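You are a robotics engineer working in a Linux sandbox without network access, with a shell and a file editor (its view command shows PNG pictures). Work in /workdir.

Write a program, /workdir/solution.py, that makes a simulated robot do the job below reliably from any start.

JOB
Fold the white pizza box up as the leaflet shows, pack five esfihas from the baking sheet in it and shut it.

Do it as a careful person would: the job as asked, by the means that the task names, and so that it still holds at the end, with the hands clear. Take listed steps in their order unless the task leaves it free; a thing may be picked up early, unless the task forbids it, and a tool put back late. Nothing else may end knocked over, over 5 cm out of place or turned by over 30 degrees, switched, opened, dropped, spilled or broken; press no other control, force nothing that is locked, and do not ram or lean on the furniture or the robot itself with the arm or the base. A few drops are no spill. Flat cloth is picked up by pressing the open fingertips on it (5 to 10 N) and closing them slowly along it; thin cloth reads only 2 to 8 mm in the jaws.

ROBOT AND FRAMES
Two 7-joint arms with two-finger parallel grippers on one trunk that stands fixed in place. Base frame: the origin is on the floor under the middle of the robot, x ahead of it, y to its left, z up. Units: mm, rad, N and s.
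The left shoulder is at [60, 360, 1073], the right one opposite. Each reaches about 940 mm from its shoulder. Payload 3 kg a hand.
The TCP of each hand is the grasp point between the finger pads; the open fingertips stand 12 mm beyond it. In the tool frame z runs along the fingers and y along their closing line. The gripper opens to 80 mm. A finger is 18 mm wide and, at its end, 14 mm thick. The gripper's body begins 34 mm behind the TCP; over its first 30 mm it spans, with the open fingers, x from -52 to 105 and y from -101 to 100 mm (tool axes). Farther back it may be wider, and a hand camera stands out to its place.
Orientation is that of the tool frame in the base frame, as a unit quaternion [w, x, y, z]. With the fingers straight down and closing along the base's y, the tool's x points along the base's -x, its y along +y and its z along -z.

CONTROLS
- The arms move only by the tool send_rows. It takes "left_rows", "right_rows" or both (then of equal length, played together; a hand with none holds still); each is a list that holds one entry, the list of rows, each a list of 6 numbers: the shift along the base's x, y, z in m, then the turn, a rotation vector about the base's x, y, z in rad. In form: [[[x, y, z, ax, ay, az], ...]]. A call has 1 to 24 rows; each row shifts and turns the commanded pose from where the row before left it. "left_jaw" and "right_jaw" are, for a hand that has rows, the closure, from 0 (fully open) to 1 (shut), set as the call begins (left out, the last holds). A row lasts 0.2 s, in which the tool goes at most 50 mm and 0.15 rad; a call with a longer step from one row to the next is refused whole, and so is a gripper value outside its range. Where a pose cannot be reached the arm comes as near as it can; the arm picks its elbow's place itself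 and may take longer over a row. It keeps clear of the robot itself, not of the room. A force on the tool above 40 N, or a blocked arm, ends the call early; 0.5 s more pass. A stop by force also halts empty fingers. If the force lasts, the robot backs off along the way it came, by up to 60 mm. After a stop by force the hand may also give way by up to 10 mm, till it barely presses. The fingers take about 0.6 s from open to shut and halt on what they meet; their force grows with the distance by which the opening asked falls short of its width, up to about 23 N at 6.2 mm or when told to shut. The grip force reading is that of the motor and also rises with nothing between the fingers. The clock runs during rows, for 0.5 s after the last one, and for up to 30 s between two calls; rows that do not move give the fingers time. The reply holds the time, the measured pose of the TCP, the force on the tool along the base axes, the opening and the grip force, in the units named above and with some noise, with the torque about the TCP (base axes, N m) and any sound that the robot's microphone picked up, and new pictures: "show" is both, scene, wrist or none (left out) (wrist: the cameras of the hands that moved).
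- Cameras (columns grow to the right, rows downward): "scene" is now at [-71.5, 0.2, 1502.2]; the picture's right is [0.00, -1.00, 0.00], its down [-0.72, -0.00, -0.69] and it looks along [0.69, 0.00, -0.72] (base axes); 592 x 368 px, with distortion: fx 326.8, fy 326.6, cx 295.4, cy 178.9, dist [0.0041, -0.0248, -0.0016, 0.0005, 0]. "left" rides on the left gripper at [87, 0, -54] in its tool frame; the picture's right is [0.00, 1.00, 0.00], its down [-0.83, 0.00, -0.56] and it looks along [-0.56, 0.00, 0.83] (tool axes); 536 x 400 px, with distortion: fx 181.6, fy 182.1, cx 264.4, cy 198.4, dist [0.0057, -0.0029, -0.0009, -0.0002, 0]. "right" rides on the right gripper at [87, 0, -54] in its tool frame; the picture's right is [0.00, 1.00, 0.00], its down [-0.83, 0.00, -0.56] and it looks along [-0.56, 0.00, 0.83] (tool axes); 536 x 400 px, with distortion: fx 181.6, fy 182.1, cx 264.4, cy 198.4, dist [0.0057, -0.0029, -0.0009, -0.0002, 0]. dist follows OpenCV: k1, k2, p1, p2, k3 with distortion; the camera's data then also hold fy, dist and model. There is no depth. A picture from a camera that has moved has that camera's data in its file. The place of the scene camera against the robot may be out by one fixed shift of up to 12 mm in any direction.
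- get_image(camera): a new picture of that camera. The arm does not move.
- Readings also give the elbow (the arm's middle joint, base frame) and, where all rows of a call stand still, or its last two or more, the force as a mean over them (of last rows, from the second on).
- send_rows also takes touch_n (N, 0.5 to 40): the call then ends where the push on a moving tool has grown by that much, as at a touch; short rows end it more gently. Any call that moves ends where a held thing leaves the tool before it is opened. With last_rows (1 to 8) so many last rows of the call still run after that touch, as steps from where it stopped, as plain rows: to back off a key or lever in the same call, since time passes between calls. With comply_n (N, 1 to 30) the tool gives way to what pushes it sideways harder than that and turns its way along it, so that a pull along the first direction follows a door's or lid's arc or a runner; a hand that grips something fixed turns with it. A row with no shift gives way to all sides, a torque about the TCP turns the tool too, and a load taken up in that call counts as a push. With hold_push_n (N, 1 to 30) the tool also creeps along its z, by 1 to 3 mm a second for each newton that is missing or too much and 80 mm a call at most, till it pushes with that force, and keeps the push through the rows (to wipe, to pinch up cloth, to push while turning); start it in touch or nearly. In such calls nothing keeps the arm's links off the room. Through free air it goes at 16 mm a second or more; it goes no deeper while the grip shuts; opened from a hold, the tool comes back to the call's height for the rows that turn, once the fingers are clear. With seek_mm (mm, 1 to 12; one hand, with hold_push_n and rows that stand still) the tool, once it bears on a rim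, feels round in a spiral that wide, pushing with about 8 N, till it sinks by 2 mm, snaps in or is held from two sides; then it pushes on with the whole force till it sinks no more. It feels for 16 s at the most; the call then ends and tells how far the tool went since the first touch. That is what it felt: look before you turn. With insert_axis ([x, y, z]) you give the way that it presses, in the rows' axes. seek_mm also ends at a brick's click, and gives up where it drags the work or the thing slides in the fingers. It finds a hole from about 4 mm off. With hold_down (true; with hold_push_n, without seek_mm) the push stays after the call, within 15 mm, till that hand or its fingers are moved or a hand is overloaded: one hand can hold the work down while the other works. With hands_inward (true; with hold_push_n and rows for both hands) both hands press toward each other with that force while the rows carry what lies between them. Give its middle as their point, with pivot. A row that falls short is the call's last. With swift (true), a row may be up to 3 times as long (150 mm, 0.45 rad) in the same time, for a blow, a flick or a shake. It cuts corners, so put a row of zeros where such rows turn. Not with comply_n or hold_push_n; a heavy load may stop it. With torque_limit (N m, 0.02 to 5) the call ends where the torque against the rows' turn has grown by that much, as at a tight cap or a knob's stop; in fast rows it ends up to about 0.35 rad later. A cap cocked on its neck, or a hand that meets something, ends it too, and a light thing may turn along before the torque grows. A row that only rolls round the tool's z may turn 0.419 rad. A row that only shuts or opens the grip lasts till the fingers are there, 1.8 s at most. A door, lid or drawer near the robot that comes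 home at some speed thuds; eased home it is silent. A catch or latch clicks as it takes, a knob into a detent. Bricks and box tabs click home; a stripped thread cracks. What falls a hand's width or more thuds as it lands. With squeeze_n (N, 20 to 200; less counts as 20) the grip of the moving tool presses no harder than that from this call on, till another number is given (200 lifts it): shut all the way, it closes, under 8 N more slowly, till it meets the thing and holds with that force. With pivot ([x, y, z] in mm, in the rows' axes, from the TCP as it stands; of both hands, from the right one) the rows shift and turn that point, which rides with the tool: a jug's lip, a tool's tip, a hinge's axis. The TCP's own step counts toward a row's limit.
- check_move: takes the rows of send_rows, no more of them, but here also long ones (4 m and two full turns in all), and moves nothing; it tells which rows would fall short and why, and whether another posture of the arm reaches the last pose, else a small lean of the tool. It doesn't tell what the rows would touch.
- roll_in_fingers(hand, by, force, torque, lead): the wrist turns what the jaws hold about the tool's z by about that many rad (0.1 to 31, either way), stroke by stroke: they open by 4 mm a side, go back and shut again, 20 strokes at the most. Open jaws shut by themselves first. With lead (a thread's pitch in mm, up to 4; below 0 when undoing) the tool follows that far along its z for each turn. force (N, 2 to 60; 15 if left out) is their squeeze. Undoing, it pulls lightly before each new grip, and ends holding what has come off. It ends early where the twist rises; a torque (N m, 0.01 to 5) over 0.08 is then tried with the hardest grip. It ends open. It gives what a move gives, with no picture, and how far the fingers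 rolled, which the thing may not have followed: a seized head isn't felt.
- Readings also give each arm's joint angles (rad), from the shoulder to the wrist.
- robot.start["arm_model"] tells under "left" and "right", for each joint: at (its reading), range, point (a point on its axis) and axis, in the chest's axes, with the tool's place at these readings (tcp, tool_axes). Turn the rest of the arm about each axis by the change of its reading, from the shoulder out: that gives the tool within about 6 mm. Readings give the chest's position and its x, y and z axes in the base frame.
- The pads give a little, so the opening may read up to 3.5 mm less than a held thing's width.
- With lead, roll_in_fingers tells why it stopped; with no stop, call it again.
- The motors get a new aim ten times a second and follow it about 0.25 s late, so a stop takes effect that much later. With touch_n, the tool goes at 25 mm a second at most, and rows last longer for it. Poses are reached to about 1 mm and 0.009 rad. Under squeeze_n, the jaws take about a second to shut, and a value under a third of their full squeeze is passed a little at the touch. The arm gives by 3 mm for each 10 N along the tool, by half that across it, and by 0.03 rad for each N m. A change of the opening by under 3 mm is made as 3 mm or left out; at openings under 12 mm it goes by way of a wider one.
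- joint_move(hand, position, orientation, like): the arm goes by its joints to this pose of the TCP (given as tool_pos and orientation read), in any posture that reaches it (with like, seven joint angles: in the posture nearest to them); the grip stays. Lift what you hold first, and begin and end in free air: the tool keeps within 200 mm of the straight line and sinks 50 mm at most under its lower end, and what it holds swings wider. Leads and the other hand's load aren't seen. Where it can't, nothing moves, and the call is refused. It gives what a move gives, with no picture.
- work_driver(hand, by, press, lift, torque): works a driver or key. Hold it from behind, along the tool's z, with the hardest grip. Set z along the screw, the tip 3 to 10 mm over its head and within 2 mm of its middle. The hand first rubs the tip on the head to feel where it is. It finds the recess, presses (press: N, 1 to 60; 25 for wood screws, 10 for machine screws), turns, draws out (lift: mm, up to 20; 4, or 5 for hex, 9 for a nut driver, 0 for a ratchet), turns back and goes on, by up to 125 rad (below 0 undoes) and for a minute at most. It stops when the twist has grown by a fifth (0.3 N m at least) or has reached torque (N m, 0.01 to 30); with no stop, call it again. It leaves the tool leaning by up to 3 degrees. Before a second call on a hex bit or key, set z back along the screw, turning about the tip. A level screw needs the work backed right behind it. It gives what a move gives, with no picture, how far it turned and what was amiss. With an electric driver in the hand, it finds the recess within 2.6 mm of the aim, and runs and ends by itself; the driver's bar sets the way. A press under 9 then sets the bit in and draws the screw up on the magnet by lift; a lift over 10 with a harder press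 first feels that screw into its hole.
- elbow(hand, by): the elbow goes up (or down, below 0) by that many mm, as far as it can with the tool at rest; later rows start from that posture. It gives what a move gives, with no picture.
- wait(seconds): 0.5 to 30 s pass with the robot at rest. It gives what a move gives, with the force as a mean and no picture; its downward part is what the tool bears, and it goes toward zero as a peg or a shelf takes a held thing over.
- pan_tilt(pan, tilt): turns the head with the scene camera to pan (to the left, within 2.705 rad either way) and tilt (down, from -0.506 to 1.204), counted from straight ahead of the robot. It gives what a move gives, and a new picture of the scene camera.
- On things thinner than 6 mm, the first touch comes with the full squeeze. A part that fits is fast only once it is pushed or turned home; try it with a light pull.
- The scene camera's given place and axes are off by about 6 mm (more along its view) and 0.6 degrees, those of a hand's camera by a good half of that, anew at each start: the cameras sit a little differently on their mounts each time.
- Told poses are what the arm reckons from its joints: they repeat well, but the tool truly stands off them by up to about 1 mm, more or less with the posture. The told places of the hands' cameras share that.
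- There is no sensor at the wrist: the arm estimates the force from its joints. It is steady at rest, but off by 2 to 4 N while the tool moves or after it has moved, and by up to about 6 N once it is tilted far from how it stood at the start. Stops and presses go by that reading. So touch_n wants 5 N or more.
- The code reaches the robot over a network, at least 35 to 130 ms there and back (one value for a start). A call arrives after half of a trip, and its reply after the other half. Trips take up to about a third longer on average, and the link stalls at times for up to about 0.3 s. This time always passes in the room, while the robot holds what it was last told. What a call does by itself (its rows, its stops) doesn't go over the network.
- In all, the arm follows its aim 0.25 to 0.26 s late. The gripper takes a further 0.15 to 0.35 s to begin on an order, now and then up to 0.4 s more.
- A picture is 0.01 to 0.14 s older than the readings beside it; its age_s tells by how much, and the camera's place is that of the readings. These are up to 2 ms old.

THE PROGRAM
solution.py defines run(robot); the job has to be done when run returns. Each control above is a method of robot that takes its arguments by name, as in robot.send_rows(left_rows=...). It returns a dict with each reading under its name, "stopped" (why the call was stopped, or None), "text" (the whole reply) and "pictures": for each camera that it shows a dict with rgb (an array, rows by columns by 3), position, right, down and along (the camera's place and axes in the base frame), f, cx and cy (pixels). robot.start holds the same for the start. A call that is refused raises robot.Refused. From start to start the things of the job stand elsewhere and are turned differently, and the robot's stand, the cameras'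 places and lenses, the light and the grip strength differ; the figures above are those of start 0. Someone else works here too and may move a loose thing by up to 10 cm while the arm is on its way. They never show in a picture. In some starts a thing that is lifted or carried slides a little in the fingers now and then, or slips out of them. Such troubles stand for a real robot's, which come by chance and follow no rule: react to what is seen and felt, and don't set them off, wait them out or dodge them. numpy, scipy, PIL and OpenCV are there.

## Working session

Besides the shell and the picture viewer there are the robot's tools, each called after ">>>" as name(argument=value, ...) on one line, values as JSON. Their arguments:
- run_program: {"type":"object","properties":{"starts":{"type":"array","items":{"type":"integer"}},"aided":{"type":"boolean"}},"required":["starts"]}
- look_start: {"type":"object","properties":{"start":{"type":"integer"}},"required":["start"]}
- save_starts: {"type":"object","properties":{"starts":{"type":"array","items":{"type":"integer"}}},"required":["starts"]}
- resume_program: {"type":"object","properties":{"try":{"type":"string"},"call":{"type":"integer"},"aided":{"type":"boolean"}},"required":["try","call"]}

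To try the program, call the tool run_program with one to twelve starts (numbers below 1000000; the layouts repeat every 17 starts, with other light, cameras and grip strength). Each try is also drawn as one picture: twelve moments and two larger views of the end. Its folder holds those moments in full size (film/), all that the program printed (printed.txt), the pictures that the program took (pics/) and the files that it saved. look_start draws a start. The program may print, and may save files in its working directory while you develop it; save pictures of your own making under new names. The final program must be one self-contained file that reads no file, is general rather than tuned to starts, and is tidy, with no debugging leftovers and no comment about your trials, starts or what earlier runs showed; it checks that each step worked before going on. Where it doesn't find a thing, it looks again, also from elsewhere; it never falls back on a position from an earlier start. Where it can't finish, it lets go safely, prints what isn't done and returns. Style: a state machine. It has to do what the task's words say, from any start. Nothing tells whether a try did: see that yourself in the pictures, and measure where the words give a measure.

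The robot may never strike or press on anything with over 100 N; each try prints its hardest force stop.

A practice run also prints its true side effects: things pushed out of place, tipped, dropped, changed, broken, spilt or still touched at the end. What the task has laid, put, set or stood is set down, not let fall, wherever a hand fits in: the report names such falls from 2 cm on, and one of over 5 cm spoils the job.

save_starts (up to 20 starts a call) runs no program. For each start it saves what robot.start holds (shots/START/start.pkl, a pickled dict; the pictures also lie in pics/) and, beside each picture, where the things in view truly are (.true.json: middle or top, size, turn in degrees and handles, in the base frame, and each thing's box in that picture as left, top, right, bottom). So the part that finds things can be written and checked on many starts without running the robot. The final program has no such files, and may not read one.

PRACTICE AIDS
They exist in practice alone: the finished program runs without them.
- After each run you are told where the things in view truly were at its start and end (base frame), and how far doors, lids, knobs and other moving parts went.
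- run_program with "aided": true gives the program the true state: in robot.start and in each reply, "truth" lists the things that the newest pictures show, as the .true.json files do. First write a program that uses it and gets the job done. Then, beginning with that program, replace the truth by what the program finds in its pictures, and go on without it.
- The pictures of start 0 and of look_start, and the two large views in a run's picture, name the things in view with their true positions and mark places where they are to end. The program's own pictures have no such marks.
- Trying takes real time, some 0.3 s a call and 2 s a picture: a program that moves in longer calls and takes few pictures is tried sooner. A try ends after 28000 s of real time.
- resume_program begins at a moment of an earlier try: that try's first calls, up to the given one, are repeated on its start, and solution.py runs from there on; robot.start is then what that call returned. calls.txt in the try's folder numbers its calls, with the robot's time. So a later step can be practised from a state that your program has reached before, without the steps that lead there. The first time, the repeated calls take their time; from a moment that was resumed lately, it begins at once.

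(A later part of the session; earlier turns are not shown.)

>>> run_program(starts=[1,3,4,7,8,13], aided=true)

```text
start 1: the program ran to its end; ended at 124 s after 58 calls; force stops 4, the hardest at 40 N; side effects: check towel was pushed out of place; esfiha box is still touched; esfiha box lid is still touched; picture: runs/070_start1/film.png
truly, at the start (base frame, mm): white pizza box middle [642.0, 258.0, 745.0], turned -32.0 degrees; esfiha middle [672.0, -180.0, 753.0], turned 145.0 degrees; white pizza box inside top [643.0, 259.0, 747.0], turned -32.0 degrees; esfiha middle [556.0, -63.0, 753.0], turned -135.0 degrees; esfiha middle [614.0, -122.0, 753.0], turned 5.0 degrees; esfiha middle [524.0, -150.0, 753.0], turned -65.0 degrees; esfiha middle [584.0, -211.0, 753.0], turned 75.0 degrees; white pizza box front wall middle [578.0, 153.0, 745.0], turned to -0.0 degrees (shut 90.0, open 0.0); white pizza box wall top middle [566.0, 133.0, 745.0], turned to -0.0 degrees (shut 90.0, open 0.0); white pizza box inner wall middle [553.0, 113.0, 745.0], turned to -0.0 degrees (shut 90.0, open 0.0); white pizza box right front ear middle [677.0, 91.0, 749.0], turned to -0.0 degrees (shut 90.0, open 0.0); white pizza box left front ear middle [478.0, 213.0, 742.0], turned to 0.2 degrees (shut 90.0, open 0.0); white pizza box right side middle [742.0, 196.0, 749.0], turned to -0.0 degrees (shut 90.0, open 0.0); white pizza box left side middle [543.0, 319.0, 742.0], turned to 0.1 degrees (shut 90.0, open 0.0); baking sheet middle [584.0, -151.0, 745.0], turned -135.0 degrees; white pizza box back wall middle [706.0, 362.0, 746.0], turned to 0.0 degrees (shut 90.0, open 0.0)
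truly, at the end (base frame, mm): white pizza box middle [548.0, 239.0, 742.0], turned -14.0 degrees; esfiha middle [672.0, -180.0, 753.0], turned 145.0 degrees; white pizza box inside top [548.0, 241.0, 743.0], turned -14.0 degrees; esfiha middle [556.0, -63.0, 753.0], turned -135.0 degrees; esfiha middle [614.0, -122.0, 753.0], turned 5.0 degrees; esfiha middle [524.0, -150.0, 753.0], turned -65.0 degrees; esfiha middle [584.0, -211.0, 753.0], turned 75.0 degrees; white pizza box lid middle [606.0, 471.0, 742.0], turned to -0.4 degrees (shut 90.0, open 0.0); white pizza box front wall middle [518.0, 120.0, 742.0], turned to 0.7 degrees (shut 90.0, open 0.0); white pizza box left lid wing middle [502.0, 500.0, 742.0], turned to 1.2 degrees (shut 90.0, open 0.0); white pizza box left front ear middle [404.0, 147.0, 742.0], turned to 0.5 degrees (shut 90.0, open 0.0); white pizza box wall top middle [512.0, 97.0, 742.0], turned to 0.0 degrees (shut 90.0, open 0.0); white pizza box back wall middle [578.0, 357.0, 742.0], turned to 0.1 degrees (shut 90.0, open 0.0); white pizza box left side middle [434.0, 267.0, 742.0], turned to 0.9 degrees (shut 90.0, open 0.0); white pizza box inner wall middle [507.0, 74.0, 742.0], turned to -0.0 degrees (shut 90.0, open 0.0); white pizza box left back ear middle [464.0, 385.0, 742.0], turned to 0.3 degrees (shut 90.0, open 0.0)
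truly, parts that move: white pizza box front wall turns from 90 (shut) to 0 (open) degrees: -0 at the start, -0 to 1 on the way, 0.7 at the end; white pizza box wall top turns from 90 (shut) to 0 (open) degrees: -0 at the start, -0 to -0 on the way, 0 at the end; white pizza box inner wall turns from 90 (shut) to 0 (open) degrees: -0 at the start, -0 to -0 on the way, -0 at the end; white pizza box right front ear turns from 90 (shut) to 0 (open) degrees: -0 at the start, -0 to 0.6 on the way, 0.4 at the end; white pizza box left front ear turns from 90 (shut) to 0 (open) degrees: 0.2 at the start, 0.2 to 1 on the way, 0.5 at the end; white pizza box right side turns from 90 (shut) to 0 (open) degrees: -0 at the start, -0 to 0.4 on the way, 0.4 at the end; white pizza box left side turns from 90 (shut) to 0 (open) degrees: 0.1 at the start, 0.1 to 1.1 on the way, 0.9 at the end; white pizza box back wall turns from 90 (shut) to 0 (open) degrees: 0 at the start, -0.1 to 1.5 on the way, 0.1 at the end
overhang: stopped in row 10 (right hand): the force on the tool passed its limit at 40 N (the readings are from after the stop); the commanded pose is now the measured one
overhang: stopped in row 11 (right hand): the force on the tool passed its limit at 40 N (the readings are from after the stop); the commanded pose is now the measured one
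overhang: stopped in row 12 (right hand): the force on the tool passed its limit at 40 N (the readings are from after the stop); the commanded pose is now the measured one
SETBACK overhang 58 stopped in row 5 (right hand): the force on the tool passed its limit at 40 N (the readings are from

start 3: the program ran to its end; ended at 198 s after 86 calls; force stops 4, the hardest at 40 N; side effects: check towel was pushed out of place; esfiha box right side is still touched; esfiha box left side is still touched; picture: runs/070_start3/film.png
truly, at the start (base frame, mm): white pizza box middle [639.0, 300.0, 742.0], turned -15.0 degrees; esfiha middle [696.0, -39.0, 753.0], turned 107.0 degrees; white pizza box inside top [640.0, 301.0, 744.0], turned -15.0 degrees; esfiha middle [552.0, 5.0, 753.0], turned -43.0 degrees; esfiha middle [539.0, -87.0, 753.0], turned 27.0 degrees; esfiha middle [634.0, 30.0, 753.0], turned 177.0 degrees; esfiha middle [617.0, -63.0, 753.0], turned -113.0 degrees; white pizza box left front ear middle [493.0, 211.0, 742.0], turned to 0.0 degrees (shut 90.0, open 0.0); white pizza box left side middle [526.0, 331.0, 742.0], turned to 0.0 degrees (shut 90.0, open 0.0); white pizza box front wall middle [607.0, 182.0, 742.0], turned to -0.0 degrees (shut 90.0, open 0.0); white pizza box wall top middle [600.0, 159.0, 742.0], turned to -0.0 degrees (shut 90.0, open 0.0); white pizza box inner wall middle [594.0, 136.0, 742.0], turned to -0.0 degrees (shut 90.0, open 0.0); baking sheet middle [605.0, -23.0, 745.0], turned 107.0 degrees; white pizza box left back ear middle [559.0, 448.0, 742.0], turned to -0.0 degrees (shut 90.0, open 0.0); white pizza box back wall middle [672.0, 418.0, 742.0], turned to -0.0 degrees (shut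 90.0, open 0.0); white pizza box right front ear middle [719.0, 149.0, 742.0], turned to -0.0 degrees (shut 90.0, open 0.0)
truly, at the end (base frame, mm): white pizza box middle [536.0, 296.0, 766.0], turned 44.0 degrees; esfiha middle [696.0, -39.0, 753.0], turned 107.0 degrees; white pizza box inside top [535.0, 297.0, 768.0], turned 44.0 degrees; esfiha middle [552.0, 5.0, 753.0], turned -43.0 degrees; esfiha middle [539.0, -87.0, 753.0], turned 27.0 degrees; esfiha middle [617.0, -63.0, 753.0], turned -113.0 degrees; white pizza box right side middle [610.0, 368.0, 787.0], turned to 68.1 degrees (shut 90.0, open 0.0); white pizza box left side middle [455.0, 216.0, 777.0], turned to 37.8 degrees (shut 90.0, open 0.0); white pizza box left back ear middle [370.0, 303.0, 777.0], turned to 0.3 degrees (shut 90.0, open 0.0); white pizza box right back ear middle [525.0, 455.0, 787.0], turned to 0.3 degrees (shut 90.0, open 0.0); white pizza box right front ear middle [697.0, 280.0, 786.0], turned to 0.5 degrees (shut 90.0, open 0.0); white pizza box left front ear middle [542.0, 128.0, 777.0], turned to 0.4 degrees (shut 90.0, open 0.0); white pizza box front wall middle [622.0, 208.0, 766.0], turned to 0.2 degrees (shut 90.0, open 0.0); white pizza box back wall middle [450.0, 383.0, 765.0], turned to -3.2 degrees (shut 90.0, open 0.0); white pizza box wall top middle [638.0, 191.0, 766.0], turned to -0.0 degrees (shut 90.0, open 0.0); white pizza box inner wall middle [655.0, 175.0, 766.0], turned to -0.0 degrees (shut 90.0, open 0.0)
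truly, parts that move: white pizza box left front ear turns from 90 (shut) to 0 (open) degrees: 0 at the start, 0 to 0.5 on the way, 0.4 at the end; white pizza box left side turns from 90 (shut) to 0 (open) degrees: 0 at the start, 0 to 105.9 on the way, 37.8 at the end; white pizza box front wall turns from 90 (shut) to 0 (open) degrees: -0 at the start, -0 to 0.5 on the way, 0.2 at the end; white pizza box wall top turns from 90 (shut) to 0 (open) degrees: -0 at the start, -0 to -0 on the way, -0 at the end; white pizza box inner wall turns from 90 (shut) to 0 (open) degrees: -0 at the start, -0 to -0 on the way, -0 at the end; white pizza box left back ear turns from 90 (shut) to 0 (open) degrees: -0 at the start, -0 to 0.3 on the way, 0.3 at the end; white pizza box back wall turns from 90 (shut) to 0 (open) degrees: -0 at the start, -3.2 to 0.4 on the way, -3.2 at the end; white pizza box right front ear turns from 90 (shut) to 0 (open) degrees: -0 at the start, -0 to 0.6 on the way, 0.5 at the end
overhang: stopped in row 13 (left hand): the force on the tool passed its limit at 40 N (the readings are from after the stop); the commanded pose is now the measured one
overhang: stopped in row 8 (right hand): the force on the tool passed its limit at 40 N (the readings are from after the stop); the commanded pose is now the measured one
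overhang: stopped in row 10 (left hand): the force on the tool passed its limit at 40 N (the readings are from after the stop); the commanded pose is now the measured one
SETBACK far_side 86 stopped in row 8 (right hand): the force on the tool passed its limit at 40 N (the readings are from

start 4: the program ran to its end; ended at 241 s after 91 calls; force stops 0; side effects: esfiha box left side is still touched; picture: runs/070_start4/film.png
truly, at the start (base frame, mm): white pizza box middle [574.0, 327.0, 742.0], turned -32.0 degrees; esfiha middle [511.0, -76.0, 753.0], turned -82.0 degrees; white pizza box inside top [575.0, 328.0, 743.0], turned -32.0 degrees; esfiha middle [592.0, -65.0, 753.0], turned 58.0 degrees; esfiha middle [561.0, -154.0, 753.0], turned -12.0 degrees; esfiha middle [646.0, -143.0, 753.0], turned 128.0 degrees; esfiha middle [674.0, -55.0, 753.0], turned -162.0 degrees; baking sheet middle [598.0, -107.0, 745.0], turned -82.0 degrees; white pizza box left side middle [475.0, 390.0, 742.0], turned to 0.0 degrees (shut 90.0, open 0.0); white pizza box back wall middle [639.0, 430.0, 742.0], turned to -0.0 degrees (shut 90.0, open 0.0); white pizza box left back ear middle [540.0, 492.0, 742.0], turned to 0.0 degrees (shut 90.0, open 0.0); white pizza box front wall middle [508.0, 224.0, 742.0], turned to -0.0 degrees (shut 90.0, open 0.0); white pizza box left front ear middle [409.0, 285.0, 742.0], turned to -0.0 degrees (shut 90.0, open 0.0); white pizza box wall top middle [496.0, 203.0, 742.0], turned to -0.0 degrees (shut 90.0, open 0.0); white pizza box right side middle [673.0, 264.0, 742.0], turned to -0.0 degrees (shut 90.0, open 0.0); white pizza box inner wall middle [483.0, 184.0, 742.0], turned to -0.0 degrees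 (shut 90.0, open 0.0)
truly, at the end (base frame, mm): white pizza box middle [554.0, 237.0, 741.0], turned 46.0 degrees; esfiha middle [511.0, -76.0, 753.0], turned -82.0 degrees; white pizza box inside top [553.0, 239.0, 743.0], turned 46.0 degrees; esfiha middle [592.0, -65.0, 753.0], turned 58.0 degrees; esfiha middle [561.0, -154.0, 753.0], turned -12.0 degrees; esfiha middle [646.0, -143.0, 753.0], turned 128.0 degrees; esfiha middle [674.0, -55.0, 753.0], turned -162.0 degrees; white pizza box left side middle [480.0, 162.0, 760.0], turned to 65.3 degrees (shut 90.0, open 0.0); white pizza box left back ear middle [393.0, 248.0, 760.0], turned to 0.0 degrees (shut 90.0, open 0.0); white pizza box left front ear middle [569.0, 76.0, 760.0], turned to 0.1 degrees (shut 90.0, open 0.0); white pizza box back wall middle [467.0, 323.0, 742.0], turned to 0.1 degrees (shut 90.0, open 0.0); white pizza box front wall middle [641.0, 152.0, 742.0], turned to 0.1 degrees (shut 90.0, open 0.0); white pizza box wall top middle [658.0, 135.0, 742.0], turned to -0.0 degrees (shut 90.0, open 0.0); white pizza box inner wall middle [675.0, 119.0, 742.0], turned to -0.0 degrees (shut 90.0, open 0.0); white pizza box right side middle [636.0, 321.0, 744.0], turned to 6.8 degrees (shut 90.0, open 0.0); white pizza box left lid wing middle [306.0, 330.0, 742.0], turned to 0.4 degrees (shut 90.0, open 0.0)
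truly, parts that move: white pizza box left side turns from 90 (shut) to 0 (open) degrees: 0 at the start, 0 to 105 on the way, 65.3 at the end; white pizza box back wall turns from 90 (shut) to 0 (open) degrees: -0 at the start, -3 to 0.2 on the way, 0.1 at the end; white pizza box left back ear turns from 90 (shut) to 0 (open) degrees: 0 at the start, 0 to 0 on the way, 0 at the end; white pizza box front wall turns from 90 (shut) to 0 (open) degrees: -0 at the start, -0 to 0.3 on the way, 0.1 at the end; white pizza box left front ear turns from 90 (shut) to 0 (open) degrees: -0 at the start, -0 to 0.1 on the way, 0.1 at the end; white pizza box wall top turns from 90 (shut) to 0 (open) degrees: -0 at the start, -0 to -0 on the way, -0 at the end; white pizza box right side turns from 90 (shut) to 0 (open) degrees: -0 at the start, -0 to 23.9 on the way, 6.8 at the end; white pizza box inner wall turns from 90 (shut) to 0 (open) degrees: -0 at the start, -0 to -0 on the way, -0 at the end
near_side: the right hand does not hold the card
far_side: the left hand does not hold the card
far_side: the right hand does not hold the card
SETBACK far_side 91 the right hand does not hold the card

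start 7: the program ran to its end; ended at 282 s after 135 calls; force stops 2, the hardest at 40 N; side effects: esfiha box right side is still touched; picture: runs/070_start7/film.png
truly, at the start (base frame, mm): white pizza box middle [628.0, 279.0, 741.0], turned 29.0 degrees; esfiha middle [751.0, -60.0, 753.0], turned -156.0 degrees; white pizza box inside top [627.0, 280.0, 743.0], turned 29.0 degrees; esfiha middle [742.0, -145.0, 753.0], turned 64.0 degrees; esfiha middle [663.0, -93.0, 753.0], turned 134.0 degrees; esfiha middle [654.0, -175.0, 753.0], turned -6.0 degrees; esfiha middle [672.0, -12.0, 753.0], turned -86.0 degrees; white pizza box left side middle [525.0, 223.0, 741.0], turned to 0.0 degrees (shut 90.0, open 0.0); white pizza box front wall middle [686.0, 172.0, 741.0], turned to -0.0 degrees (shut 90.0, open 0.0); white pizza box back wall middle [569.0, 386.0, 741.0], turned to -0.0 degrees (shut 90.0, open 0.0); white pizza box wall top middle [698.0, 151.0, 741.0], turned to 0.0 degrees (shut 90.0, open 0.0); white pizza box left front ear middle [585.0, 114.0, 741.0], turned to 0.0 degrees (shut 90.0, open 0.0); white pizza box right side middle [730.0, 335.0, 741.0], turned to 0.0 degrees (shut 90.0, open 0.0); white pizza box left back ear middle [467.0, 329.0, 741.0], turned to 0.0 degrees (shut 90.0, open 0.0); white pizza box inner wall middle [709.0, 130.0, 741.0], turned to 0.0 degrees (shut 90.0, open 0.0); white pizza box right front ear middle [790.0, 226.0, 741.0], turned to 0.0 degrees (shut 90.0, open 0.0)
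truly, at the end (base frame, mm): white pizza box middle [570.0, 258.0, 742.0], turned 45.0 degrees; esfiha middle [751.0, -60.0, 753.0], turned -156.0 degrees; white pizza box inside top [569.0, 259.0, 743.0], turned 45.0 degrees; esfiha middle [742.0, -145.0, 753.0], turned 64.0 degrees; esfiha middle [663.0, -93.0, 753.0], turned 134.0 degrees; esfiha middle [654.0, -175.0, 753.0], turned -6.0 degrees; esfiha middle [672.0, -12.0, 753.0], turned -86.0 degrees; white pizza box right back ear middle [552.0, 381.0, 762.0], turned to 85.6 degrees (shut 90.0, open 0.0); white pizza box right side middle [639.0, 326.0, 762.0], turned to 89.6 degrees (shut 90.0, open 0.0); white pizza box back wall middle [484.0, 345.0, 742.0], turned to 0.2 degrees (shut 90.0, open 0.0); white pizza box right front ear middle [691.0, 237.0, 762.0], turned to 85.5 degrees (shut 90.0, open 0.0); white pizza box right lid wing middle [477.0, 506.0, 742.0], turned to 0.6 degrees (shut 90.0, open 0.0); white pizza box front wall middle [657.0, 171.0, 742.0], turned to 0.1 degrees (shut 90.0, open 0.0); white pizza box left side middle [493.0, 181.0, 758.0], turned to 52.1 degrees (shut 90.0, open 0.0); white pizza box lid middle [402.0, 428.0, 742.0], turned to -0.2 degrees (shut 90.0, open 0.0); white pizza box left back ear middle [407.0, 268.0, 758.0], turned to 0.0 degrees (shut 90.0, open 0.0)
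truly, parts that move: white pizza box left side turns from 90 (shut) to 0 (open) degrees: 0 at the start, 0 to 106.3 on the way, 52.1 at the end; white pizza box front wall turns from 90 (shut) to 0 (open) degrees: -0 at the start, -0 to 0.3 on the way, 0.1 at the end; white pizza box back wall turns from 90 (shut) to 0 (open) degrees: -0 at the start, -3 to 0.2 on the way, 0.2 at the end; white pizza box wall top turns from 90 (shut) to 0 (open) degrees: 0 at the start, 0 to 0 on the way, 0 at the end; white pizza box left front ear turns from 90 (shut) to 0 (open) degrees: 0 at the start, 0 to 0.1 on the way, 0.1 at the end; white pizza box right side turns from 90 (shut) to 0 (open) degrees: 0 at the start, 0 to 118 on the way, 89.6 at the end; white pizza box left back ear turns from 90 (shut) to 0 (open) degrees: 0 at the start, 0 to 0 on the way, 0 at the end; white pizza box inner wall turns from 90 (shut) to 0 (open) degrees: 0 at the start, 0 to 0 on the way, 0 at the end
overhang: stopped in row 9 (left hand): the force on the tool passed its limit at 40 N (the readings are from after the stop); the commanded pose is now the measured one
near_ears: the right hand fell short of its aim
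near_ears: the right hand fell short of its aim
SETBACK near_ears 132 the right hand fell short of its aim

start 8: the program ran to its end; ended at 600 s after 288 calls; force stops 3, the hardest at 40 N; side effects: check towel was pushed out of place; esfiha is still touched; picture: runs/070_start8/film.png
truly, at the start (base frame, mm): white pizza box middle [708.0, 203.0, 742.0], turned -5.0 degrees; esfiha middle [583.0, -205.0, 753.0], turned 54.0 degrees; white pizza box inside top [708.0, 204.0, 744.0], turned -5.0 degrees; esfiha middle [609.0, -56.0, 753.0], turned -156.0 degrees; esfiha middle [642.0, -131.0, 753.0], turned -16.0 degrees; esfiha middle [676.0, -206.0, 753.0], turned 124.0 degrees; esfiha middle [548.0, -126.0, 753.0], turned -86.0 degrees; white pizza box left side middle [591.0, 213.0, 742.0], turned to 0.0 degrees (shut 90.0, open 0.0); baking sheet middle [604.0, -148.0, 745.0], turned -156.0 degrees; white pizza box left front ear middle [580.0, 90.0, 742.0], turned to 0.0 degrees (shut 90.0, open 0.0); white pizza box left back ear middle [603.0, 334.0, 742.0], turned to -0.0 degrees (shut 90.0, open 0.0); white pizza box front wall middle [697.0, 81.0, 742.0], turned to -0.0 degrees (shut 90.0, open 0.0); white pizza box back wall middle [719.0, 324.0, 742.0], turned to -0.0 degrees (shut 90.0, open 0.0); white pizza box wall top middle [694.0, 57.0, 742.0], turned to -0.0 degrees (shut 90.0, open 0.0); white pizza box inner wall middle [692.0, 34.0, 742.0], turned to -0.0 degrees (shut 90.0, open 0.0); white pizza box right side middle [825.0, 192.0, 742.0], turned to -0.0 degrees (shut 90.0, open 0.0)
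truly, at the end (base frame, mm): white pizza box middle [568.0, 149.0, 741.0], turned -1.0 degrees; esfiha middle [583.0, -205.0, 753.0], turned 54.0 degrees; white pizza box inside top [568.0, 151.0, 743.0], turned -1.0 degrees; esfiha middle [609.0, -56.0, 753.0], turned -156.0 degrees; esfiha middle [642.0, -131.0, 753.0], turned -16.0 degrees; esfiha middle [676.0, -206.0, 753.0], turned 124.0 degrees; esfiha middle [548.0, -126.0, 753.0], turned -86.0 degrees; baking sheet middle [604.0, -148.0, 745.0], turned -156.0 degrees; white pizza box front wall middle [567.0, 48.0, 762.0], turned to 89.3 degrees (shut 90.0, open 0.0); white pizza box wall top middle [567.0, 51.0, 783.0], turned to 81.5 degrees (shut 90.0, open 0.0); white pizza box inner wall middle [567.0, 55.0, 763.0], turned to 97.3 degrees (shut 90.0, open 0.0); white pizza box lid flap middle [572.0, 435.0, 900.0], turned to 55.2 degrees (shut 90.0, open 0.0); white pizza box right side middle [665.0, 148.0, 762.0], turned to 88.5 degrees (shut 90.0, open 0.0); white pizza box right lid wing middle [663.0, 352.0, 837.0], turned to 90.2 degrees (shut 90.0, open 0.0); white pizza box lid middle [571.0, 361.0, 823.0], turned to 8.4 degrees (shut 90.0, open 0.0); white pizza box left side middle [471.0, 151.0, 762.0], turned to 88.6 degrees (shut 90.0, open 0.0)
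truly, parts that move: white pizza box left side turns from 90 (shut) to 0 (open) degrees: 0 at the start, 0 to 140.8 on the way, 88.6 at the end; white pizza box left front ear turns from 90 (shut) to 0 (open) degrees: 0 at the start, -8.5 to 170.5 on the way, 89.5 at the end; white pizza box left back ear turns from 90 (shut) to 0 (open) degrees: -0 at the start, -8.7 to 169.3 on the way, 85.9 at the end; white pizza box front wall turns from 90 (shut) to 0 (open) degrees: -0 at the start, -0 to 91.7 on the way, 89.3 at the end; white pizza box back wall turns from 90 (shut) to 0 (open) degrees: -0 at the start, -3 to 90.6 on the way, 90.6 at the end; white pizza box wall top turns from 90 (shut) to 0 (open) degrees: -0 at the start, -0 to 98.2 on the way, 81.5 at the end; white pizza box inner wall turns from 90 (shut) to 0 (open) degrees: -0 at the start, -0 to 115.2 on the way, 97.3 at the end; white pizza box right side turns from 90 (shut) to 0 (open) degrees: -0 at the start, -0 to 114.4 on the way, 88.5 at the end
overhang: stopped in row 20 (right hand): the force on the tool passed its limit at 40 N (the readings are from after the stop); the commanded pose is now the measured one
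overhang: stopped in row 3 (left hand): the force on the tool passed its limit at 40 N (the readings are from after the stop); the commanded pose is now the measured one
overhang: stopped in row 12 (left hand): the force on the tool passed its limit at 40 N (the readings are from after the stop); the commanded pose is now the measured one
SETBACK pack 287 stopped in row 5 (right hand): the held thing left the tool; the commanded pose is now the measured

start 13: the program ran to its end; ended at 242 s after 105 calls; force stops 4, the hardest at 40 N; side effects: esfiha box right side is still touched; esfiha box left side is still touched; picture: runs/070_start13/film.png
truly, at the start (base frame, mm): white pizza box middle [590.0, 247.0, 741.0], turned -6.0 degrees; esfiha middle [684.0, -195.0, 753.0], turned 75.0 degrees; white pizza box inside top [590.0, 249.0, 743.0], turned -6.0 degrees; esfiha middle [604.0, -242.0, 753.0], turned 5.0 degrees; esfiha middle [589.0, -78.0, 753.0], turned -75.0 degrees; esfiha middle [596.0, -160.0, 753.0], turned 145.0 degrees; esfiha middle [676.0, -110.0, 753.0], turned -145.0 degrees; white pizza box back wall middle [603.0, 369.0, 741.0], turned to -0.0 degrees (shut 90.0, open 0.0); white pizza box left side middle [473.0, 260.0, 741.0], turned to 0.0 degrees (shut 90.0, open 0.0); baking sheet middle [638.0, -156.0, 745.0], turned 5.0 degrees; white pizza box right side middle [706.0, 234.0, 741.0], turned to 0.0 degrees (shut 90.0, open 0.0); white pizza box left back ear middle [487.0, 381.0, 741.0], turned to 0.0 degrees (shut 90.0, open 0.0); white pizza box front wall middle [576.0, 126.0, 741.0], turned to -0.0 degrees (shut 90.0, open 0.0); white pizza box right back ear middle [719.0, 355.0, 741.0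], turned to 0.0 degrees (shut 90.0, open 0.0); white pizza box wall top middle [573.0, 102.0, 741.0], turned to 0.0 degrees (shut 90.0, open 0.0); white pizza box left front ear middle [460.0, 137.0, 741.0], turned to 0.0 degrees (shut 90.0, open 0.0)
truly, at the end (base frame, mm): white pizza box middle [543.0, 224.0, 776.0], turned 45.0 degrees; esfiha middle [684.0, -195.0, 753.0], turned 75.0 degrees; white pizza box inside top [542.0, 225.0, 778.0], turned 45.0 degrees; esfiha middle [604.0, -242.0, 753.0], turned 5.0 degrees; esfiha middle [589.0, -78.0, 753.0], turned -75.0 degrees; esfiha middle [596.0, -160.0, 753.0], turned 145.0 degrees; esfiha middle [676.0, -110.0, 753.0], turned -145.0 degrees; white pizza box right side middle [619.0, 300.0, 798.0], turned to 58.7 degrees (shut 90.0, open 0.0); white pizza box left side middle [463.0, 144.0, 785.0], turned to 36.7 degrees (shut 90.0, open 0.0); white pizza box right back ear middle [532.0, 385.0, 797.0], turned to 0.4 degrees (shut 90.0, open 0.0); white pizza box left back ear middle [377.0, 230.0, 784.0], turned to 0.0 degrees (shut 90.0, open 0.0); white pizza box right front ear middle [706.0, 212.0, 798.0], turned to 0.2 degrees (shut 90.0, open 0.0); white pizza box left front ear middle [551.0, 56.0, 785.0], turned to 0.0 degrees (shut 90.0, open 0.0); white pizza box front wall middle [630.0, 138.0, 777.0], turned to 0.2 degrees (shut 90.0, open 0.0); white pizza box back wall middle [457.0, 310.0, 775.0], turned to -2.4 degrees (shut 90.0, open 0.0); white pizza box wall top middle [647.0, 121.0, 777.0], turned to -0.0 degrees (shut 90.0, open 0.0)
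truly, parts that move: white pizza box back wall turns from 90 (shut) to 0 (open) degrees: -0 at the start, -3 to 0.1 on the way, -2.4 at the end; white pizza box left side turns from 90 (shut) to 0 (open) degrees: 0 at the start, 0 to 106.1 on the way, 36.7 at the end; white pizza box right side turns from 90 (shut) to 0 (open) degrees: 0 at the start, 0 to 58.7 on the way, 58.7 at the end; white pizza box left back ear turns from 90 (shut) to 0 (open) degrees: 0 at the start, 0 to 0 on the way, 0 at the end; white pizza box front wall turns from 90 (shut) to 0 (open) degrees: -0 at the start, -0 to 0.3 on the way, 0.2 at the end; white pizza box right back ear turns from 90 (shut) to 0 (open) degrees: 0 at the start, 0 to 0.4 on the way, 0.4 at the end; white pizza box wall top turns from 90 (shut) to 0 (open) degrees: 0 at the start, 0 to 0 on the way, -0 at the end; white pizza box left front ear turns from 90 (shut) to 0 (open) degrees: 0 at the start, 0 to 0 on the way, 0 at the end
overhang: stopped in row 3 (left hand): the force on the tool passed its limit at 40 N (the readings are from after the stop); the commanded pose is now the measured one
overhang: stopped in row 6 (left hand): the force on the tool passed its limit at 40 N (the readings are from after the stop); the commanded pose is now the measured one
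far_side: stopped in row 6 (right hand): the force on the tool passed its limit at 40 N (the readings are from after the stop); the commanded pose is now the measured one
SETBACK far_side 105 stopped in row 6 (right hand): the force on the tool passed its limit at 40 N (the readings are from
```

```bash
cd /workdir && ls && wc -l src/*.py && cat src/d_arms.py
```

```text
__pycache__
build.sh
dry.py
e.py
ed.py
ik.py
lib.py
lib2.py
mk.sh
mont.py
ov.py
pics
runs
shots
solution.py
src
src_ctx6
start0
steps.py
steps2.py
steps2_064.py
t1.py
t2.py
t3.py
t4.py
t5.py
tmp
tv.py
vis.py
   91 src/a_geom.py
  147 src/b_model.py
  362 src/c_vision.py
  165 src/d_arms.py
  874 src/e_job.py
  101 src/z_dev.py
 1740 total

# ---------------------------------------------------------------------------------------------
# The arms

FINGER, FULL_GAP = 13.3, 80
SHOULDER = {LEFT: vec(60, 360, 1073), RIGHT: vec(60, -360, 1073)}
SIGN = {RIGHT: -1, LEFT: 1}
MID_HEADING = {LEFT: 126, RIGHT: 248}


class Setback(Exception):
    """A step did not go as planned."""


class Shortfall(Setback):
    """An arm could not get to its aim."""


class Arms:
    """Moves the hands through poses of their TCPs, and takes pictures."""

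    def __init__(self, robot):
        self.robot, self.readings, self.mounts = robot, dict(robot.start), Counter()
        self.aim = {hand: self.pose(hand) for hand in SHOULDER}
        self.clicks = 0

    def pose(self, hand):
        w, x, y, z = self.readings[hand + '_orientation']
        return Frame(self.readings[hand + '_tool_pos'], Rotation.from_quat([x, y, z, w]).as_matrix())

    def fingertips(self, hand):
        return self.pose(hand).world((0, 0, 12))

    def force(self, hand):
        return vec(*self.readings[hand + '_ft_force'])

    def gap(self, hand):
        return self.readings[hand + '_finger_gap']

    def squeeze(self, hand):
        return self.readings[hand + '_gripper_force']

    def sync(self, *hands):
        """Takes the measured pose for the commanded one; true only of a hand in free air."""
        for hand in hands:
            self.aim[hand] = self.pose(hand)

    def send(self, rows, gaps, options):
        """One call of send_rows. Tells whether it ran to its end."""
        arguments = {hand + '_rows': [rows[hand]] for hand in rows}
        arguments.update({hand + '_jaw': 1 - gap / FULL_GAP
                          for hand, gap in gaps.items() if gap is not None})
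        try:
            reply = self.robot.send_rows(**arguments, **options)
        except self.robot.Refused as refusal:
            raise Setback(f'a move was refused: {refusal}')
        self.readings.update(reply)
        self.clicks += sum(line.count('click') for line in reply['text'].split('\n')
                           if line.startswith('heard'))
        if reply['stopped']:
            self.sync(*rows)
            if 'blocked' in reply['stopped']:
                raise Shortfall(reply['stopped'])
            if 'touch_n' not in options:
                raise Setback(reply['stopped'])
        return not reply['stopped']

    def move(self, ways, gaps=None, step=45, twist=8, **options):
        """Leads each hand through its poses, by at most `step` mm and `twist` degrees a row."""
        rows = {hand: [] for hand in ways}
        for poses in zip(*ways.values()):
            legs = {hand: (pose.origin - self.aim[hand].origin,
                           rotation_vector(pose.axes @ self.aim[hand].axes.T))
                    for hand, pose in zip(ways, poses)}
            count = max(1, *[int(np.ceil(max(np.linalg.norm(shift) / step,
                                             np.degrees(np.linalg.norm(swing)) / twist)))
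                             for shift, swing in legs.values()])
            for hand, (shift, swing) in legs.items():
                rows[hand] += [(np.r_[shift / 1000, swing] / count).tolist()] * count
            self.aim.update(zip(ways, poses))
        for first in range(0, len(next(iter(rows.values()))), 24):
            if not self.send({hand: rows[hand][first:first + 24] for hand in rows}, gaps or {}, options):
                return False
        for hand in ways:
            pose, aim = self.pose(hand), self.aim[hand]
            if (np.linalg.norm(pose.origin - aim.origin) > 15
                    or np.linalg.norm(rotation_vector(pose.axes @ aim.axes.T)) > 0.12):
                self.sync(*ways)
                raise Shortfall(f'the {hand} hand fell short of its aim')
        return True

    def go(self, hand, *poses, gap=None, **options):
        return self.move({hand: poses}, {hand: gap}, **options)

    def shift(self, hand, shift, **options):
        return self.go(hand, self.aim[hand].shifted(shift), **options)

    def withdraw(self, hand, distance):
        self.shift(hand, -distance * self.aim[hand].axes[:, 2])
        self.sync(hand)

    def stay(self, hand, rows, gap=None, **options):
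        self.send({hand: [[0] * 6] * rows}, {hand: gap}, options)

    def shut(self, hand):
        self.stay(hand, 5, gap=0)

    def open(self, hand, gap):
        self.stay(hand, 4, gap=gap)
        self.sync(hand)

    def way_to(self, hand, pose, height):
        """Poses that lead there at that height or more, the wrist turning the way that it can."""
        start, end = (frame.shifted(Z * max(height - frame.origin[2], 0))
                      for frame in (self.aim[hand], pose))
        headings = []
        for frame in (start, end):
            matrix = frame.axes @ hand_down(MID_HEADING[hand]).T
            headings.append(np.degrees(np.arctan2(matrix[1, 0] - matrix[0, 1],
                                                  matrix[0, 0] + matrix[1, 1])))
        middle = start.towards(end, 0.5)
        if abs(headings[1] - headings[0]) > 120:
            middle.axes = hand_down(MID_HEADING[hand] + np.mean(headings))
        return [start, middle, end, pose]

    def unwind(self, hand, pose, height):
        """Brings an arm whose wrist has flipped over back to its plain posture, above that pose."""
        start, _, end, _ = self.way_to(hand, pose, height)
        self.go(hand, start)
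        x, y, z, w = Rotation.from_matrix(end.axes).as_quat()
        reach = end.origin - SHOULDER[hand]
        plain = [-SIGN[hand] * np.arctan2(reach[1], reach[0]), 0.5, 0, 1.7, 0, 0.8, -0.8]
        with suppress(self.robot.Refused):
            self.readings.update(self.robot.joint_move(
                hand=hand, position=end.origin.tolist(), orientation=[w, x, y, z], like=plain))
        self.sync(hand)

    def travel(self, goals, height, gaps=None):
        """Takes hands to their goals through free air."""
        self.sync(*goals)
        for hand, pose in goals.items():
            if abs(self.readings[hand + '_joint angles'][4]) > 1.7:
                self.unwind(hand, pose, height + 50)
        self.move({hand: self.way_to(hand, pose, height) for hand, pose in goals.items()}, gaps)
        self.sync(*goals)

    def blockers(self, camera):
        """Balls (middle, radius) that fill the parts of the robot which may hide things."""
        rods = []
        for hand in SHOULDER:
            at, half = self.pose(hand).world, self.gap(hand) / 2
            rods += [(at((0, side * (half + 7), 3)), at((0, side * (half + 14), -34)), 15)
                     for side in (1, -1)]
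            rods.append((at((0, -80, -66)), at((0, 80, -66)), 46))
            if hand != camera:
                wrist, elbow = at((0, 0, -215)), vec(*self.readings[hand + '_elbow'])
                rods += [(at((0, 0, -100)), wrist, 60), (at((40, 0, -70)), at((90, 0, -60)), 28),
                         (wrist, elbow, 85), (elbow, SHOULDER[hand], 85)]
        return [(ball, radius) for start, end, radius in rods
                for ball in np.linspace(start, end, int(1.5 * np.linalg.norm(end - start) / radius) + 2)]

    def views(self, *cameras):
        return [View(camera, self.robot.get_image(camera=camera)['pictures'][camera], self.mounts,
                     self.blockers(camera)) for camera in cameras]
```

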